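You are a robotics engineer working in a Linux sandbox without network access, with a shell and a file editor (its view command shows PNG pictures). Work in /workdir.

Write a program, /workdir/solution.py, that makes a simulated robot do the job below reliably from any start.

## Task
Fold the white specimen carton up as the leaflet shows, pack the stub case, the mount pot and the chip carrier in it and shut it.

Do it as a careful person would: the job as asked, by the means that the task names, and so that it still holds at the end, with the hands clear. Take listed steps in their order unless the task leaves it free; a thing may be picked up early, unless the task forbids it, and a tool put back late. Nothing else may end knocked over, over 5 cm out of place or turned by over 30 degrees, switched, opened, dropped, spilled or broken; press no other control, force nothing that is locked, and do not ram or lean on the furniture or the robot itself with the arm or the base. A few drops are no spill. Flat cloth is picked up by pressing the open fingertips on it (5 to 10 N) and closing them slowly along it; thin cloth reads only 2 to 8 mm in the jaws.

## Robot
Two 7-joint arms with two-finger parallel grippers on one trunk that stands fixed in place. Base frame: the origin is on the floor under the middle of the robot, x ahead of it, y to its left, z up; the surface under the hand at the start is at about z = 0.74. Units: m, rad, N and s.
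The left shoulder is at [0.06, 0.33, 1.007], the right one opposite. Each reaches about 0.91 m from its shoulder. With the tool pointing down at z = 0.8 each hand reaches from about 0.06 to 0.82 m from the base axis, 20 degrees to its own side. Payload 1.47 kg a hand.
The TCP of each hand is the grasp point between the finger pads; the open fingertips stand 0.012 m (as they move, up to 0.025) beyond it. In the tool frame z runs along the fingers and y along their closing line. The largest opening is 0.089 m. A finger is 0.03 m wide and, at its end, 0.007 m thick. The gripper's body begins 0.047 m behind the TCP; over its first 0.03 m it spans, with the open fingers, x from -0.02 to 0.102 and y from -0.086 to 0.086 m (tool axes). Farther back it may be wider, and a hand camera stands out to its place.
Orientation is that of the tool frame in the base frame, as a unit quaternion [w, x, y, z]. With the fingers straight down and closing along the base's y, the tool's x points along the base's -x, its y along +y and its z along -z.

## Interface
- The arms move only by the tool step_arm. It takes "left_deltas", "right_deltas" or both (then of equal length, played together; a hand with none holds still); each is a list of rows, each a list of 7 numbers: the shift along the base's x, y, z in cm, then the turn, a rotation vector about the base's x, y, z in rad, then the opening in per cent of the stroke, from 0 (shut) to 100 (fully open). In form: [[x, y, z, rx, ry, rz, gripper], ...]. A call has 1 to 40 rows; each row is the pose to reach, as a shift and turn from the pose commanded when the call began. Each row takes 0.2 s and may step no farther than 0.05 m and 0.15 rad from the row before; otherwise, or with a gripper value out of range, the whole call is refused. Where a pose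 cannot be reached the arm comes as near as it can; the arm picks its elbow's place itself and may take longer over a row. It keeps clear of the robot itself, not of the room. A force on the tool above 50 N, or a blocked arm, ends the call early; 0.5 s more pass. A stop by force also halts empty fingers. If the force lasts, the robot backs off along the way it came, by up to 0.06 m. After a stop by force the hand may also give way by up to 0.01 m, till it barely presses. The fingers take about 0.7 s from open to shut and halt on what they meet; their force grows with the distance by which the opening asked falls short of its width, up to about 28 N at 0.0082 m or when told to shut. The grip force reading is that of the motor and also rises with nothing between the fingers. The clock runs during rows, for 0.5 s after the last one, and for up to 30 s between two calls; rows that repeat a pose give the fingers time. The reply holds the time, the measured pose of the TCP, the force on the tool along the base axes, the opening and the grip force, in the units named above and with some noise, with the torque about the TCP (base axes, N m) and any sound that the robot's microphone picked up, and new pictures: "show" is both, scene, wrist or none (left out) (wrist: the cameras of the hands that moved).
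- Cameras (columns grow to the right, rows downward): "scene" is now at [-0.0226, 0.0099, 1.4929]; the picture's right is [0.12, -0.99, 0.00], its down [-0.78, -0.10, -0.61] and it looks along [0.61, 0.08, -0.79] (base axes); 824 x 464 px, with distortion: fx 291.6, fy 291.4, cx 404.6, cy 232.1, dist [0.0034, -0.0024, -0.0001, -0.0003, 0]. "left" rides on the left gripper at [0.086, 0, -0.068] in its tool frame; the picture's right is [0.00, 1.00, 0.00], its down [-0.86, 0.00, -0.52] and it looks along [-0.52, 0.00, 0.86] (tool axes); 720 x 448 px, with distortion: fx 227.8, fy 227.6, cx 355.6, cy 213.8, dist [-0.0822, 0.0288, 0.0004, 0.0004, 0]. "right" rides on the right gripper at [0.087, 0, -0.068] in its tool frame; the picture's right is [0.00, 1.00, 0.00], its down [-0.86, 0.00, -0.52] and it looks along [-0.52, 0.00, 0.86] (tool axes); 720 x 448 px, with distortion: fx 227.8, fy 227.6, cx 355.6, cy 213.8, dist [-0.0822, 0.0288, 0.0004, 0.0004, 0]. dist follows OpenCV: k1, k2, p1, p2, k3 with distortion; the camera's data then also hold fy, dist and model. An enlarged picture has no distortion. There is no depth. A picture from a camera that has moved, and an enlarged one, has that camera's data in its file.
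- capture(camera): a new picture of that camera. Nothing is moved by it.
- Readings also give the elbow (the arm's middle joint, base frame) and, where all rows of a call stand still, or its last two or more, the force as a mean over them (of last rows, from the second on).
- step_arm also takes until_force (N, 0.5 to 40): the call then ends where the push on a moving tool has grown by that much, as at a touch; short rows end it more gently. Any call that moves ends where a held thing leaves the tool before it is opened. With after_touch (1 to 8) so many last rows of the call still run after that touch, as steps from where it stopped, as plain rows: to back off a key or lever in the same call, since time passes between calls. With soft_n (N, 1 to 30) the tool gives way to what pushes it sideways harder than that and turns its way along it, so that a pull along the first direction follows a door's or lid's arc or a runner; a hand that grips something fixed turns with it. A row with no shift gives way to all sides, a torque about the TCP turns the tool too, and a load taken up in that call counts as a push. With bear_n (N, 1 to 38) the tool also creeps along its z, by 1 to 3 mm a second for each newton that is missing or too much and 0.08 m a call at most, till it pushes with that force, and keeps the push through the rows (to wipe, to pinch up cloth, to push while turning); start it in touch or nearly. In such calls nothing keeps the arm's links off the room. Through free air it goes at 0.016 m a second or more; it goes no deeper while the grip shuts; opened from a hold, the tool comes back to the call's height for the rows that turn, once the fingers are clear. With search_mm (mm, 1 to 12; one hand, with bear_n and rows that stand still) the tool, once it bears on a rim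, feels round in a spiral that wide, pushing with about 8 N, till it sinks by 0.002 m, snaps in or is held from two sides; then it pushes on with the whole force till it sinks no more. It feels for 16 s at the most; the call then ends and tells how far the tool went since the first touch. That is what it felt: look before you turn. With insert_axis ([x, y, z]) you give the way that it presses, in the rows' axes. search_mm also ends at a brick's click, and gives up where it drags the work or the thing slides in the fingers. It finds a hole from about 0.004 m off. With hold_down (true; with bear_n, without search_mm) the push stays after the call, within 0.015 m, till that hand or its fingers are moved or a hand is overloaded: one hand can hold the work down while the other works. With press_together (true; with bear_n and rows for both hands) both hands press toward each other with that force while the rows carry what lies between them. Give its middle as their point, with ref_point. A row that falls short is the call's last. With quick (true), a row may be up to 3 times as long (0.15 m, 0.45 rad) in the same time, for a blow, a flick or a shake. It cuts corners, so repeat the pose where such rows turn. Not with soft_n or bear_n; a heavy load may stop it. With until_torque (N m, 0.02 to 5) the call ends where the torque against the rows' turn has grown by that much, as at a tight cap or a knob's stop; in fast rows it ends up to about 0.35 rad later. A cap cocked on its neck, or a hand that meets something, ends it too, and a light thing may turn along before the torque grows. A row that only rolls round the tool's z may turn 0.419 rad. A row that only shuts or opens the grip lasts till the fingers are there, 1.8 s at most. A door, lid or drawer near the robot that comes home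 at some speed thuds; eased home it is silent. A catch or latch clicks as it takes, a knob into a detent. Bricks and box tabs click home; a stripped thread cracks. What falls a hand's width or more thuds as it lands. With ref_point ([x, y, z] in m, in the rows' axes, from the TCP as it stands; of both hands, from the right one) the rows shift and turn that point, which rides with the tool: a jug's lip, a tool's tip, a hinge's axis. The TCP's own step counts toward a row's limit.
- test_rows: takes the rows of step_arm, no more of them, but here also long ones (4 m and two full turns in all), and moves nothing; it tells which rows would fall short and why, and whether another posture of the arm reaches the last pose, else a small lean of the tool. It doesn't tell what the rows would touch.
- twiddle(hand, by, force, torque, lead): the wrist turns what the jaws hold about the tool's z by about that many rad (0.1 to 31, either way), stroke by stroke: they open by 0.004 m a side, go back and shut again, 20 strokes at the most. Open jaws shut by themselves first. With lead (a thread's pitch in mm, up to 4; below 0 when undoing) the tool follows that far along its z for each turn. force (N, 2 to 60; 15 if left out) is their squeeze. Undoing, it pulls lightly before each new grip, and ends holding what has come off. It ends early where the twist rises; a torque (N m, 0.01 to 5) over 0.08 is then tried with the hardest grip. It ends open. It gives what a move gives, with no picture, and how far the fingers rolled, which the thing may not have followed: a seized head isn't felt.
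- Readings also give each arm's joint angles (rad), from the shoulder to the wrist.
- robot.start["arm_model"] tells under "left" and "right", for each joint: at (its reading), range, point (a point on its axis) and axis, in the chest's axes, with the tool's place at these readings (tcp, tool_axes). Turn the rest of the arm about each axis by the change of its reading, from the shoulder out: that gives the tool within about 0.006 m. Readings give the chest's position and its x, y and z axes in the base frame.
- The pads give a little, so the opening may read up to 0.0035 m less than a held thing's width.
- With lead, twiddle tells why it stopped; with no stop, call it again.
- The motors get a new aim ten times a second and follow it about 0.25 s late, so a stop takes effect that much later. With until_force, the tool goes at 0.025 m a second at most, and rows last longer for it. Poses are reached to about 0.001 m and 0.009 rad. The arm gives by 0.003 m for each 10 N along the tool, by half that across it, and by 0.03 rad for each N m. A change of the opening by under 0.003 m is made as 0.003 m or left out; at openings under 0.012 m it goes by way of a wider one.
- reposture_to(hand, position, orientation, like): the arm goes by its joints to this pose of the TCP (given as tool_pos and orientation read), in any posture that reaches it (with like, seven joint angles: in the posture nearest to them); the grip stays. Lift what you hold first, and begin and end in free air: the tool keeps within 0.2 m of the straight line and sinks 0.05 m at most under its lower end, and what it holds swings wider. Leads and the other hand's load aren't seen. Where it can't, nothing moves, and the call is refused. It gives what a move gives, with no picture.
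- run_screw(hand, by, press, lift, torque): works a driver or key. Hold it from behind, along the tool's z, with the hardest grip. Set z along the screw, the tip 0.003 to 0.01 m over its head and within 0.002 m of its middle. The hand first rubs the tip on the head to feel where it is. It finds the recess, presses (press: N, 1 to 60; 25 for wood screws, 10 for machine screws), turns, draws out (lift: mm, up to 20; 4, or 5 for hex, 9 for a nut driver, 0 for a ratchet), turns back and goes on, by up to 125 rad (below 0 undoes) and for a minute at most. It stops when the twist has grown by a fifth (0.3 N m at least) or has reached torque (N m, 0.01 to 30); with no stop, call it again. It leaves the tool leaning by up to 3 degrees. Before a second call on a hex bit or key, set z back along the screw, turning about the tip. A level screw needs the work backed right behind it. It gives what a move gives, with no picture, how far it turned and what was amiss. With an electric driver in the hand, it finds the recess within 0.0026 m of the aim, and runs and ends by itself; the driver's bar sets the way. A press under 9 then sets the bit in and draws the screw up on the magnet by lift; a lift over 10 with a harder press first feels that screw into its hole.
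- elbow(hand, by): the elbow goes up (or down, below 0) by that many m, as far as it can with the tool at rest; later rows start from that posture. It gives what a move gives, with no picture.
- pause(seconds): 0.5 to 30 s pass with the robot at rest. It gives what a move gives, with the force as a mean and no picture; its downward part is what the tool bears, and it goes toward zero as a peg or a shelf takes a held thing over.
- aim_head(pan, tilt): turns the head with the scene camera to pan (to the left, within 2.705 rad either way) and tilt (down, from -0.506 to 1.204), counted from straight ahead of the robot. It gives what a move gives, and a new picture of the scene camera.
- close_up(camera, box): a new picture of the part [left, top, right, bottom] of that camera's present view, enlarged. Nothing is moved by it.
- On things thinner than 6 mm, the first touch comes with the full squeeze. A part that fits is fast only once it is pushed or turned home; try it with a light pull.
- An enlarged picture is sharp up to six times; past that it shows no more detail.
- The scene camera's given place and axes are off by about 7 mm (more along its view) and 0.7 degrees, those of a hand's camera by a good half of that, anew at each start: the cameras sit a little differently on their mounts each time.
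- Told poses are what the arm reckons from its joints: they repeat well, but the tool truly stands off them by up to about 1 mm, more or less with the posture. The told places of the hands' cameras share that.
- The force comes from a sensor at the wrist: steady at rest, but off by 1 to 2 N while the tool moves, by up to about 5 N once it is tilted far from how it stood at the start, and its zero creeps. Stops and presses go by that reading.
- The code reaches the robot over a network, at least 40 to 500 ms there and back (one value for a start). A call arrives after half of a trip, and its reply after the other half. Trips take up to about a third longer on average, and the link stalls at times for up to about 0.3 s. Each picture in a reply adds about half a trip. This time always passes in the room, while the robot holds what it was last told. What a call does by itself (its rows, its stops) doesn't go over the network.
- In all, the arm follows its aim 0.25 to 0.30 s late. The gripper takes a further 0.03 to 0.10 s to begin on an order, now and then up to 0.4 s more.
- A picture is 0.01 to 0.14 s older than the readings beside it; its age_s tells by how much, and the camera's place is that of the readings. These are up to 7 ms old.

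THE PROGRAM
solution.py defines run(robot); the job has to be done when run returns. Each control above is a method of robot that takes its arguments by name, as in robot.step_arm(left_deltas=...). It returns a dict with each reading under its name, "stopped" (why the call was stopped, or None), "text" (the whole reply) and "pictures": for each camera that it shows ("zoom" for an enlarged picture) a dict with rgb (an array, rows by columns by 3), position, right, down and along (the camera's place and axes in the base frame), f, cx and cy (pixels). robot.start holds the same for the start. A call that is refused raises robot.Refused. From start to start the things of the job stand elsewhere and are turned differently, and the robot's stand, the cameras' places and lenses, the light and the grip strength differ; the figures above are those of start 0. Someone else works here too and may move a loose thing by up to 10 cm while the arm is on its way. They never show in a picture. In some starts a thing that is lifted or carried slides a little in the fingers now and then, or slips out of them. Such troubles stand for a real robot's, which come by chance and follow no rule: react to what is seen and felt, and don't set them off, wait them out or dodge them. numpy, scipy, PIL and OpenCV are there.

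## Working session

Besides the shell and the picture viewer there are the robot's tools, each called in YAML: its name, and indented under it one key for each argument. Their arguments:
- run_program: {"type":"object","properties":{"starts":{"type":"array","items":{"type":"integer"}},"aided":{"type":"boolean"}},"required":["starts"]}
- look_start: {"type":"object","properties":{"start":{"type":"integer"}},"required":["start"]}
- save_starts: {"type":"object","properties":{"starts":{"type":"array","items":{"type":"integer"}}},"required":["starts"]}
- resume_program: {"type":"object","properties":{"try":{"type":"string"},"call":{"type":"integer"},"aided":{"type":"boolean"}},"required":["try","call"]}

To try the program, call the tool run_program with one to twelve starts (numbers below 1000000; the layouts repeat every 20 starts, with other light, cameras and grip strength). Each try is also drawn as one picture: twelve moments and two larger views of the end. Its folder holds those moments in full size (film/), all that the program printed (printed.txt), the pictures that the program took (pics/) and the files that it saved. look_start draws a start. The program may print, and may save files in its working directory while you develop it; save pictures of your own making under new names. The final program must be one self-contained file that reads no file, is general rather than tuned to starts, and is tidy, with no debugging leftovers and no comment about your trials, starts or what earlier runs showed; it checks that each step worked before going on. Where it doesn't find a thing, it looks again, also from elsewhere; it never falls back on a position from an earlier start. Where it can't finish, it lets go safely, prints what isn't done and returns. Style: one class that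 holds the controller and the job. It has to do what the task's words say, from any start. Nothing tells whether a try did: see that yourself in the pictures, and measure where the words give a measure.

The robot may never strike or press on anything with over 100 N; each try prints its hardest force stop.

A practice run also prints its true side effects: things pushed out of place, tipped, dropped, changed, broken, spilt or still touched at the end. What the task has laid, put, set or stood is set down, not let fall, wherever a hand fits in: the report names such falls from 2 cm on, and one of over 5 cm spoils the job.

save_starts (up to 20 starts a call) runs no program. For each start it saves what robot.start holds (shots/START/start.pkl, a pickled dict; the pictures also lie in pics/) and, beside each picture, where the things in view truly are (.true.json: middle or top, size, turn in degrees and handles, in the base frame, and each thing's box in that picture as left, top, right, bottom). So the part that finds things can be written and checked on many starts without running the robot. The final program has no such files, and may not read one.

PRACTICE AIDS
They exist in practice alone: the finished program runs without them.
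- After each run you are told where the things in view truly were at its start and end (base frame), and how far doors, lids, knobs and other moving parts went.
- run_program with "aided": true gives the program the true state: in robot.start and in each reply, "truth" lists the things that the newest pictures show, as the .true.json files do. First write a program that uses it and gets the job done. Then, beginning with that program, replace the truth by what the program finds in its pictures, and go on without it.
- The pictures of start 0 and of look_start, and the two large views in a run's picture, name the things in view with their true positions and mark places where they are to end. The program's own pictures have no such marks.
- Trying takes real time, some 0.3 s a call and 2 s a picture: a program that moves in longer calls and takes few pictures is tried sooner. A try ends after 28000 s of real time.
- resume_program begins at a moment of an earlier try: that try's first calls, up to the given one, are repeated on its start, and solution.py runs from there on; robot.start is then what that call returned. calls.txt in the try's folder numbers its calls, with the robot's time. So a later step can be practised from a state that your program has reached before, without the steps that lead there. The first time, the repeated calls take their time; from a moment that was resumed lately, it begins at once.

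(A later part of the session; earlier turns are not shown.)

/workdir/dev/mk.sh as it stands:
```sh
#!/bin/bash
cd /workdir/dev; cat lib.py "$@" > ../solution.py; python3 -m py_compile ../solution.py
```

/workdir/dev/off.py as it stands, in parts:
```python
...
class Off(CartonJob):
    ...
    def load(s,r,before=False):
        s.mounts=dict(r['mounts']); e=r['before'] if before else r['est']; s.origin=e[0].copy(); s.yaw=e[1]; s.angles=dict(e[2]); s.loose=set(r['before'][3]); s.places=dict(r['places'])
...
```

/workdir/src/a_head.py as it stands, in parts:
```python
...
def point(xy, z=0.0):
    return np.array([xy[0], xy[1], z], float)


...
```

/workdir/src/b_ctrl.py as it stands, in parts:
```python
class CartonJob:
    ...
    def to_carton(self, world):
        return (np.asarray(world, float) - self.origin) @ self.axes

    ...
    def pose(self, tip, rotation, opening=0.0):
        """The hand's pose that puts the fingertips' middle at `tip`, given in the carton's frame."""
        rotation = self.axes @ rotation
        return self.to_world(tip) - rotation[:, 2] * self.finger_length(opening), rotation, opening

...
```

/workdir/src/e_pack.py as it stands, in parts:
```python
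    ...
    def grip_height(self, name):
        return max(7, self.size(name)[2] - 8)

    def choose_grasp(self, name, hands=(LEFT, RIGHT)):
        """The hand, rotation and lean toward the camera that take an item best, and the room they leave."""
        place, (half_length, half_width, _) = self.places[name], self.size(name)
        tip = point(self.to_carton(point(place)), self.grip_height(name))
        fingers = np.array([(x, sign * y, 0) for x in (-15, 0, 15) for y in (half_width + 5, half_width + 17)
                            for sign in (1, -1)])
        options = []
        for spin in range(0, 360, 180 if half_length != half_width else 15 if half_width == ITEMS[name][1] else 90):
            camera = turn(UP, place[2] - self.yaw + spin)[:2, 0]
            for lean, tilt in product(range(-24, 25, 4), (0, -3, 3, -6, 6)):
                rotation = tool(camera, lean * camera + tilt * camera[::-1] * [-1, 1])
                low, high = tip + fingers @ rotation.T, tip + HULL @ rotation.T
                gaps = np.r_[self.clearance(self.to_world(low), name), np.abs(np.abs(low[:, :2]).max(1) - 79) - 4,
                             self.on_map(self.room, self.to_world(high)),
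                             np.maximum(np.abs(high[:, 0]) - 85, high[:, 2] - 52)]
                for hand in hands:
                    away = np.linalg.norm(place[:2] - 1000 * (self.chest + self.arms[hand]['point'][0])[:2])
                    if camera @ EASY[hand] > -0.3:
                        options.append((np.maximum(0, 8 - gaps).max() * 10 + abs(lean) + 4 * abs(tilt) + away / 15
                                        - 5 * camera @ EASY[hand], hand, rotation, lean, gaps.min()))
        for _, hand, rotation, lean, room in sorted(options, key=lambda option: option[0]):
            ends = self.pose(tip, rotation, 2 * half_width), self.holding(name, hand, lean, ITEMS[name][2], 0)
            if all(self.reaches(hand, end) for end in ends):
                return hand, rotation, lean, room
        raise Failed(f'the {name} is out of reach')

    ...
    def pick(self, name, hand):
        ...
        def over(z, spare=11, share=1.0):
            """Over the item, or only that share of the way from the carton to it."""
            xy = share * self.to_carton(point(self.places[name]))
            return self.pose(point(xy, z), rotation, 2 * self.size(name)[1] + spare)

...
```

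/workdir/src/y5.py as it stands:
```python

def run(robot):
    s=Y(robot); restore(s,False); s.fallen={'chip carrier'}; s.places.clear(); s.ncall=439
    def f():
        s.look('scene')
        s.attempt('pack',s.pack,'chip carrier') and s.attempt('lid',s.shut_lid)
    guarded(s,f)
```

resume_program:
  try: "062_start19"
  call: 439
  aided: true

```text
start 19: the program ran to its end; ended at 786 s after 83 calls; force stops 0; side effects: post chip carrier was dropped, not set down; chip carrier was let fall 6 cm into its place; picture: runs/063_start19/film.png
truly, at the start (base frame, m): white specimen carton middle [0.368, 0.039, 0.741], turned 3.0 degrees; stub case middle [0.532, 0.246, 0.75], turned -94.0 degrees; white specimen carton inside top [0.368, 0.04, 0.743], turned 3.0 degrees; mount pot middle [0.558, 0.163, 0.75], turned 173.0 degrees; chip carrier middle [0.574, 0.09, 0.749], turned -87.0 degrees; white specimen carton lid flap middle [0.351, 0.34, 0.741], turned to -0.0 degrees (shut 90.0, open 0.0); white specimen carton right lid wing middle [0.451, 0.253, 0.741], turned to 0.0 degrees (shut 90.0, open 0.0); white specimen carton lid middle [0.356, 0.245, 0.741], turned to 0.0 degrees (shut 90.0, open 0.0); white specimen carton right front ear middle [0.48, -0.062, 0.741], turned to -0.0 degrees (shut 90.0, open 0.0); white specimen carton wall top middle [0.376, -0.094, 0.741], turned to 0.0 degrees (shut 90.0, open 0.0); white specimen carton inner wall middle [0.378, -0.121, 0.741], turned to 0.0 degrees (shut 90.0, open 0.0); white specimen carton front wall middle [0.374, -0.067, 0.741], turned to -0.0 degrees (shut 90.0, open 0.0); white specimen carton right side middle [0.474, 0.045, 0.741], turned to -0.0 degrees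 (shut 90.0, open 0.0); white specimen carton right back ear middle [0.467, 0.15, 0.741], turned to 0.0 degrees (shut 90.0, open 0.0); white specimen carton left lid wing middle [0.261, 0.242, 0.741], turned to 0.0 degrees (shut 90.0, open 0.0); white specimen carton back wall middle [0.362, 0.144, 0.741], turned to 0.0 degrees (shut 90.0, open 0.0)
truly, at the end (base frame, m): white specimen carton middle [0.411, -0.109, 0.741], turned 4.0 degrees; stub case middle [0.377, -0.112, 0.753], turned -86.0 degrees; white specimen carton inside top [0.411, -0.108, 0.743], turned 4.0 degrees; mount pot middle [0.443, -0.079, 0.753], turned -47.0 degrees; chip carrier middle [0.346, -0.147, 0.765], turned 6.0 degrees; new target middle [0.49, -0.32, 0.759], turned -90.0 degrees; white specimen carton wall top middle [0.416, -0.188, 0.789], turned to 92.9 degrees (shut 90.0, open 0.0); white specimen carton left front ear middle [0.365, -0.191, 0.765], turned to 89.6 degrees (shut 90.0, open 0.0); white specimen carton front wall middle [0.416, -0.191, 0.766], turned to 89.4 degrees (shut 90.0, open 0.0); white specimen carton inner wall middle [0.416, -0.184, 0.765], turned to 86.2 degrees (shut 90.0, open 0.0); white specimen carton lid flap middle [0.391, 0.179, 0.76], turned to 70.9 degrees (shut 90.0, open 0.0); white specimen carton left side middle [0.33, -0.115, 0.766], turned to 91.6 degrees (shut 90.0, open 0.0); white specimen carton left lid wing middle [0.32, 0.094, 0.76], turned to 90.9 degrees (shut 90.0, open 0.0); white specimen carton lid middle [0.397, 0.096, 0.742], turned to -0.0 degrees (shut 90.0, open 0.0); white specimen carton right lid wing middle [0.473, 0.105, 0.76], turned to 91.2 degrees (shut 90.0, open 0.0); white specimen carton right side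 middle [0.492, -0.104, 0.766], turned to 89.5 degrees (shut 90.0, open 0.0)
truly, parts that move: white specimen carton lid flap turns from 90 (shut) to 0 (open) degrees: -0 at the start, -0 to 70.9 on the way, 70.9 at the end; white specimen carton right lid wing turns from 90 (shut) to 0 (open) degrees: 0 at the start, 0 to 91.2 on the way, 91.2 at the end; white specimen carton lid turns from 90 (shut) to 0 (open) degrees: 0 at the start, 0 to 0 on the way, -0 at the end; white specimen carton right front ear turns from 90 (shut) to 0 (open) degrees: -0 at the start, -0 to 89.6 on the way, 89.6 at the end; white specimen carton wall top turns from 90 (shut) to 0 (open) degrees: 0 at the start, 0 to 92.9 on the way, 92.9 at the end; white specimen carton inner wall turns from 90 (shut) to 0 (open) degrees: 0 at the start, 0 to 86.2 on the way, 86.2 at the end; white specimen carton front wall turns from 90 (shut) to 0 (open) degrees: -0 at the start, -0 to 89.4 on the way, 89.4 at the end; white specimen carton right side turns from 90 (shut) to 0 (open) degrees: -0 at the start, -0 to 89.5 on the way, 89.5 at the end
pack: the fingers do not get round the chip carrier
pack: the fingers do not get round the chip carrier
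pack: the fingers do not get round the chip carrier
pack: the fingers do not get round the chip carrier
```

```bash
cd /workdir; sed -E 's/ ns[=~].*$//' runs/063*/log.txt | cut -c1-120 | grep -v -E '^(seen|lid|rolled|back)' | head -50
```

```text
# pack c440
  spot r1 stub [3.2, 0.3, 4.3] tilt 0 2 2.0
  spot r1 moun [2.3, -1.2, 0.0] tilt 0 2 0.7
  spot r1 chip False [4.8, 4.8]
  spot r2 chip [3.8, -2.9, 2.5] tilt 84 1 2.4
  fit r3 q1.00 [0.0, -0.1, 0.1] 
  spot r4 chip [-3.0, -1.7, 4.1] tilt 84 0 1.6
  spot r5 chip [-3.1, -2.0, 4.5] tilt 84 0 1.7
FAILED the fingers do not get round the chip carrier c458 t709 L[-48,483,180] F[0,0,0] w0 R[-70,-36,51] F[0,-1,2] w55 | 
  fit r6 q1.00 [0.1, -0.2, 0.1] 
  spot r7 stub False [2.1, 2.1]
  spot r7 moun [2.3, -1.2, 0.0] tilt 0 2 0.6
  spot r7 chip False [5.0, 5.0]
  spot r8 stub False [2.1, 2.1]
  spot r8 moun [2.3, -1.2, 0.0] tilt 0 2 0.7
  spot r8 chip False [4.9, 4.9]
  spot r9 chip [3.3, -2.6, 2.6] tilt 84 1 2.1
  fit r10 q1.00 [-0.4, -0.3, -0.0] 
  spot r11 chip [-2.5, -1.5, 4.1] tilt 84 1 1.5
  spot r12 chip [-2.9, -1.7, 4.4] tilt 84 0 1.6
FAILED the fingers do not get round the chip carrier c478 t734 L[-48,483,180] F[0,0,0] w0 R[-70,-34,51] F[-1,-1,2] w55 |
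  fit r13 q1.00 [0.3, -0.2, 0.2] 
  spot r14 stub False [2.1, 2.1]
  spot r14 moun [2.3, -1.1, 0.0] tilt 0 2 0.7
  spot r14 chip False [5.1, 5.1]
  spot r15 stub False [2.1, 2.1]
  spot r15 moun [2.3, -1.2, 0.0] tilt 0 2 0.6
  spot r15 chip False [5.0, 5.0]
  spot r16 chip [2.7, -3.5, 1.8] tilt 84 1 1.6
  fit r17 q0.99 [0.1, -0.2, 0.1] 
  spot r18 chip [-2.1, -1.3, 3.7] tilt 84 1 1.4
  spot r19 chip [-3.3, -1.7, 4.4] tilt 84 1 1.7
FAILED the fingers do not get round the chip carrier c499 t759 L[-48,483,180] F[0,0,0] w0 R[-71,-35,51] F[-1,-1,2] w55 |
  fit r20 q1.00 [0.3, -0.2, 0.2] 
  spot r21 stub [3.6, 0.3, 4.0] tilt 0 2 2.1
  spot r21 moun [2.3, -1.1, 0.0] tilt 0 2 0.6
  spot r21 chip False [5.0, 5.0]
  spot r22 stub False [2.1, 2.1]
  spot r22 moun [2.3, -1.1, 0.0] tilt 0 2 0.6
  spot r22 chip False [5.0, 5.0]
  spot r23 chip [3.5, -3.0, 3.1] tilt 84 1 2.1
  fit r24 q1.00 [-0.2, -0.4, 0.0] 
  spot r25 chip [-2.2, -1.3, 3.7] tilt 84 0 1.4
  spot r26 chip [-2.5, -1.3, 4.5] tilt 84 1 1.6
FAILED the fingers do not get round the chip carrier c520 t782 L[-49,483,180] F[0,0,0] w0 R[-70,-35,51] F[-1,-1,2] w55 |
end         c522 t786 L[-49,483,180] F[0,0,0] w0 R[-98,-255,180] F[0,-1,0] w55 | -0,-0,-0.0 t0
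real 197
```

```bash
cd /workdir; head -5 runs/063_start19/trace.txt | cut -c1-200; python3 - <<'E'
import pickle,numpy as np
r=pickle.load(open('runs/063_start19/rec001.pkl','rb')); print(r['truth']['chip carrier']['centre'],r['ncall'])
E
ls runs/063_start19 runs/063_start19/film | head -40 | tr '\n' ' '; sed -n '436,444p' runs/063_start19/calls.txt | cut -c1-160
```

```text
    # pack c440
c441 t689.3 L[-66.8,-33.9,113.9] F[-0.2,-0.1,-0.1] w43.6 
      spot r1 stub [3.2, 0.3, 4.3] tilt 0 2 2.0
      spot r1 moun [2.3, -1.2, 0.0] tilt 0 2 0.7
      spot r1 chip False [4.8, 4.8]
[0.346, -0.147, 0.765] 444
runs/063_start19: calls.txt film film.png log.txt pics printed.txt rec001.pkl rec002.pkl rec003.pkl rec004.pkl rec005.pkl rec006.pkl rec007.pkl rec008.pkl rec009.pkl rec010.pkl rec011.pkl rec012.pkl rec013.pkl rec014.pkl rec015.pkl rec016.pkl rec017.pkl rec018.pkl rec019.pkl rec020.pkl rec021.pkl rec022.pkl rec023.pkl rec024.pkl rec025.pkl rec026.pkl solution.py state440.pkl trace.txt  runs/063_start19/film: 00_507s.png 01_564s.png 436 679.6 s step_arm
437 681.4 s step_arm
438 685.8 s step_arm
439 687.8 s step_arm
440 687.8 s capture
441 689.3 s step_arm
442 692.3 s reposture_to
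443 692.4 s capture
444 692.5 s close_up
```

```bash
cd /workdir; f=$(ls runs/063_start19/pics/*_scene.png | head -1); python3 - "$f" <<'E'
import cv2,sys,glob,numpy as np
a=cv2.imread(sys.argv[1])[120:330,280:560]; z=cv2.imread(sorted(glob.glob('/workdir/runs/063_start19/pics/*_right.png'))[-1])
cv2.imwrite('/tmp/a.png',np.hstack([cv2.resize(a,(560,420),interpolation=cv2.INTER_CUBIC),z[:420,140:580]]))
E
```

```text
(no output)
```

View /tmp/a.png

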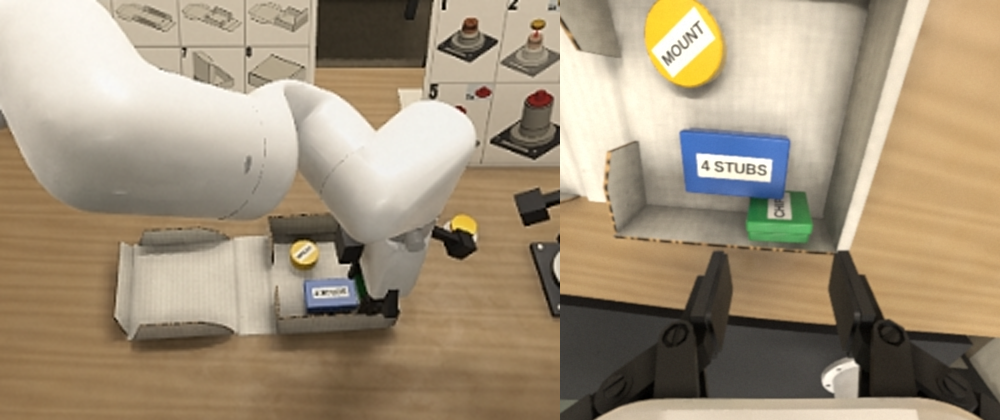

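```bash
cd /workdir; python3 - <<'E'
p='src/e_pack.py'; s=open(p).read()
s=s.replace("""    def choose_grasp(self""","""    def grip_spot(self, name):
        \"\"\"Where the fingers take an item: at its middle, or a little aside if a wall of the carton is too near.\"\"\"
        xy = self.to_carton(point(self.places[name]))[:2]
        axis = np.abs(xy).argmax()
        beyond = abs(xy[axis]) - (81, 78)[axis]
        xy[axis] += np.sign(xy[axis] * beyond) * max(0, 21 - abs(beyond))
        return xy

    def choose_grasp(self""")
s=s.replace("tip = point(self.to_carton(point(place)), self.grip_height(name))","tip = point(self.grip_spot(name), self.grip_height(name))")
s=s.replace("""            xy = share * self.to_carton(point(self.places[name]))
            return self.pose(point(xy, z), rotation,""","""            return self.pose(point(share * self.grip_spot(name), z), rotation,""")
open(p,'w').write(s)
E
src/mk.sh dev0.py y0.py st.py y5.py
```

```text
(no output)
```

resume_program:
  try: "062_start19"
  call: 439
  aided: true

```text
start 19: the program ran to its end; ended at 748 s after 62 calls; force stops 0; side effects: post chip carrier was dropped, not set down; chip carrier was let fall 6 cm into its place; picture: runs/064_start19/film.png
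truly, at the start (base frame, m): white specimen carton middle [0.368, 0.039, 0.741], turned 3.0 degrees; stub case middle [0.532, 0.246, 0.75], turned -94.0 degrees; white specimen carton inside top [0.368, 0.04, 0.743], turned 3.0 degrees; mount pot middle [0.558, 0.163, 0.75], turned 173.0 degrees; chip carrier middle [0.574, 0.09, 0.749], turned -87.0 degrees; white specimen carton lid flap middle [0.351, 0.34, 0.741], turned to -0.0 degrees (shut 90.0, open 0.0); white specimen carton right lid wing middle [0.451, 0.253, 0.741], turned to 0.0 degrees (shut 90.0, open 0.0); white specimen carton lid middle [0.356, 0.245, 0.741], turned to 0.0 degrees (shut 90.0, open 0.0); white specimen carton right front ear middle [0.48, -0.062, 0.741], turned to -0.0 degrees (shut 90.0, open 0.0); white specimen carton wall top middle [0.376, -0.094, 0.741], turned to 0.0 degrees (shut 90.0, open 0.0); white specimen carton inner wall middle [0.378, -0.121, 0.741], turned to 0.0 degrees (shut 90.0, open 0.0); white specimen carton front wall middle [0.374, -0.067, 0.741], turned to -0.0 degrees (shut 90.0, open 0.0); white specimen carton right side middle [0.474, 0.045, 0.741], turned to -0.0 degrees (shut 90.0, open 0.0); white specimen carton right back ear middle [0.467, 0.15, 0.741], turned to 0.0 degrees (shut 90.0, open 0.0); white specimen carton left lid wing middle [0.261, 0.242, 0.741], turned to 0.0 degrees (shut 90.0, open 0.0); white specimen carton back wall middle [0.362, 0.144, 0.741], turned to 0.0 degrees (shut 90.0, open 0.0)
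truly, at the end (base frame, m): white specimen carton middle [0.407, -0.111, 0.741], turned 3.0 degrees; stub case middle [0.373, -0.112, 0.753], turned -87.0 degrees; white specimen carton inside top [0.407, -0.109, 0.743], turned 3.0 degrees; mount pot middle [0.44, -0.081, 0.753], turned -48.0 degrees; chip carrier middle [0.363, -0.164, 0.765], turned -93.0 degrees; new target middle [0.49, -0.32, 0.759], turned -90.0 degrees; white specimen carton wall top middle [0.411, -0.189, 0.789], turned to 92.9 degrees (shut 90.0, open 0.0); white specimen carton front wall middle [0.411, -0.193, 0.766], turned to 89.4 degrees (shut 90.0, open 0.0); white specimen carton inner wall middle [0.411, -0.185, 0.765], turned to 86.2 degrees (shut 90.0, open 0.0); white specimen carton lid flap middle [0.393, 0.178, 0.76], turned to 70.9 degrees (shut 90.0, open 0.0); white specimen carton left side middle [0.326, -0.115, 0.766], turned to 90.1 degrees (shut 90.0, open 0.0); white specimen carton left lid wing middle [0.32, 0.095, 0.76], turned to 90.9 degrees (shut 90.0, open 0.0); white specimen carton lid middle [0.397, 0.095, 0.741], turned to -0.0 degrees (shut 90.0, open 0.0); white specimen carton right side middle [0.489, -0.107, 0.766], turned to 89.5 degrees (shut 90.0, open 0.0); white specimen carton right lid wing middle [0.474, 0.102, 0.76], turned to 91.2 degrees (shut 90.0, open 0.0); scrap tray middle [0.48, -0.65, 0.75], turned -90.0 degrees
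truly, parts that move: white specimen carton lid flap turns from 90 (shut) to 0 (open) degrees: -0 at the start, -0 to 70.9 on the way, 70.9 at the end; white specimen carton right lid wing turns from 90 (shut) to 0 (open) degrees: 0 at the start, 0 to 91.2 on the way, 91.2 at the end; white specimen carton lid turns from 90 (shut) to 0 (open) degrees: 0 at the start, 0 to 0 on the way, -0 at the end; white specimen carton right front ear turns from 90 (shut) to 0 (open) degrees: -0 at the start, -0 to 89.6 on the way, 89.6 at the end; white specimen carton wall top turns from 90 (shut) to 0 (open) degrees: 0 at the start, 0 to 92.9 on the way, 92.9 at the end; white specimen carton inner wall turns from 90 (shut) to 0 (open) degrees: 0 at the start, 0 to 86.2 on the way, 86.2 at the end; white specimen carton front wall turns from 90 (shut) to 0 (open) degrees: -0 at the start, -0 to 89.4 on the way, 89.4 at the end; white specimen carton right side turns from 90 (shut) to 0 (open) degrees: -0 at the start, -0 to 89.5 on the way, 89.5 at the end
pack: the fingers do not get round the chip carrier
pack: the fingers do not get round the chip carrier
pack: the fingers do not get round the chip carrier
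pack: the fingers do not get round the chip carrier
```

```bash
cd /workdir; sed -E 's/ ns[=~].*$//; s/ F\[[-0-9,]*\]//g' runs/064*/log.txt | cut -c1-100 | grep -v -E '^(seen|lid|rolled|back|  spot r[0-9]+ (stub|moun))' | head -40
```

```text
# pack c440
  spot r1 chip [5.7, -2.7, 8.3] tilt 84 1 2.3
  fit r2 q1.00 [0.3, -0.5, 0.1] 
  spot r3 chip [-0.1, -4.4, 0.8] tilt 84 0 2.7
  spot r4 chip [-1.5, -3.9, 0.3] tilt 84 1 2.4
FAILED the fingers do not get round the chip carrier c454 t701 L[-49,483,180] w44 R[-47,-57,51] w55 
  fit r5 q1.00 [0.3, -0.1, 0.2] 
  spot r6 chip [5.8, -2.9, 8.7] tilt 84 0 2.4
  fit r7 q1.00 [-0.1, -0.1, 0.0] 
  spot r8 chip [-0.3, -4.4, 2.2] tilt 84 1 2.5
  spot r9 chip [-0.8, -4.1, 0.7] tilt 84 1 2.4
FAILED the fingers do not get round the chip carrier c469 t716 L[-49,484,180] w44 R[-47,-56,50] w55 
  fit r10 q0.99 [0.0, -0.2, 0.1] 
  spot r11 chip [6.2, -3.1, 8.1] tilt 84 1 2.3
  fit r12 q0.99 [-0.1, 0.1, -0.0] 
  spot r13 chip [0.1, -4.5, 0.4] tilt 84 1 2.6
  spot r14 chip [-0.6, -4.8, 1.2] tilt 84 1 2.6
FAILED the fingers do not get round the chip carrier c484 t731 L[-52,484,180] w44 R[-47,-56,50] w55 
  fit r15 q1.00 [0.3, -0.1, 0.2] 
  spot r16 chip [5.8, -3.1, 6.6] tilt 84 1 2.4
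  fit r17 q1.00 [0.1, -0.2, 0.1] 
  spot r18 chip [-0.9, -4.7, -0.0] tilt 84 0 2.5
  spot r19 chip [-1.3, -5.2, 0.3] tilt 84 1 2.5
FAILED the fingers do not get round the chip carrier c499 t745 L[-54,484,180] w44 R[-48,-56,51] w55 
end         c501 t748 L[-54,483,180] w44 R[-89,-256,181] w55 | 0,-0,0.1 t0
real 124
```

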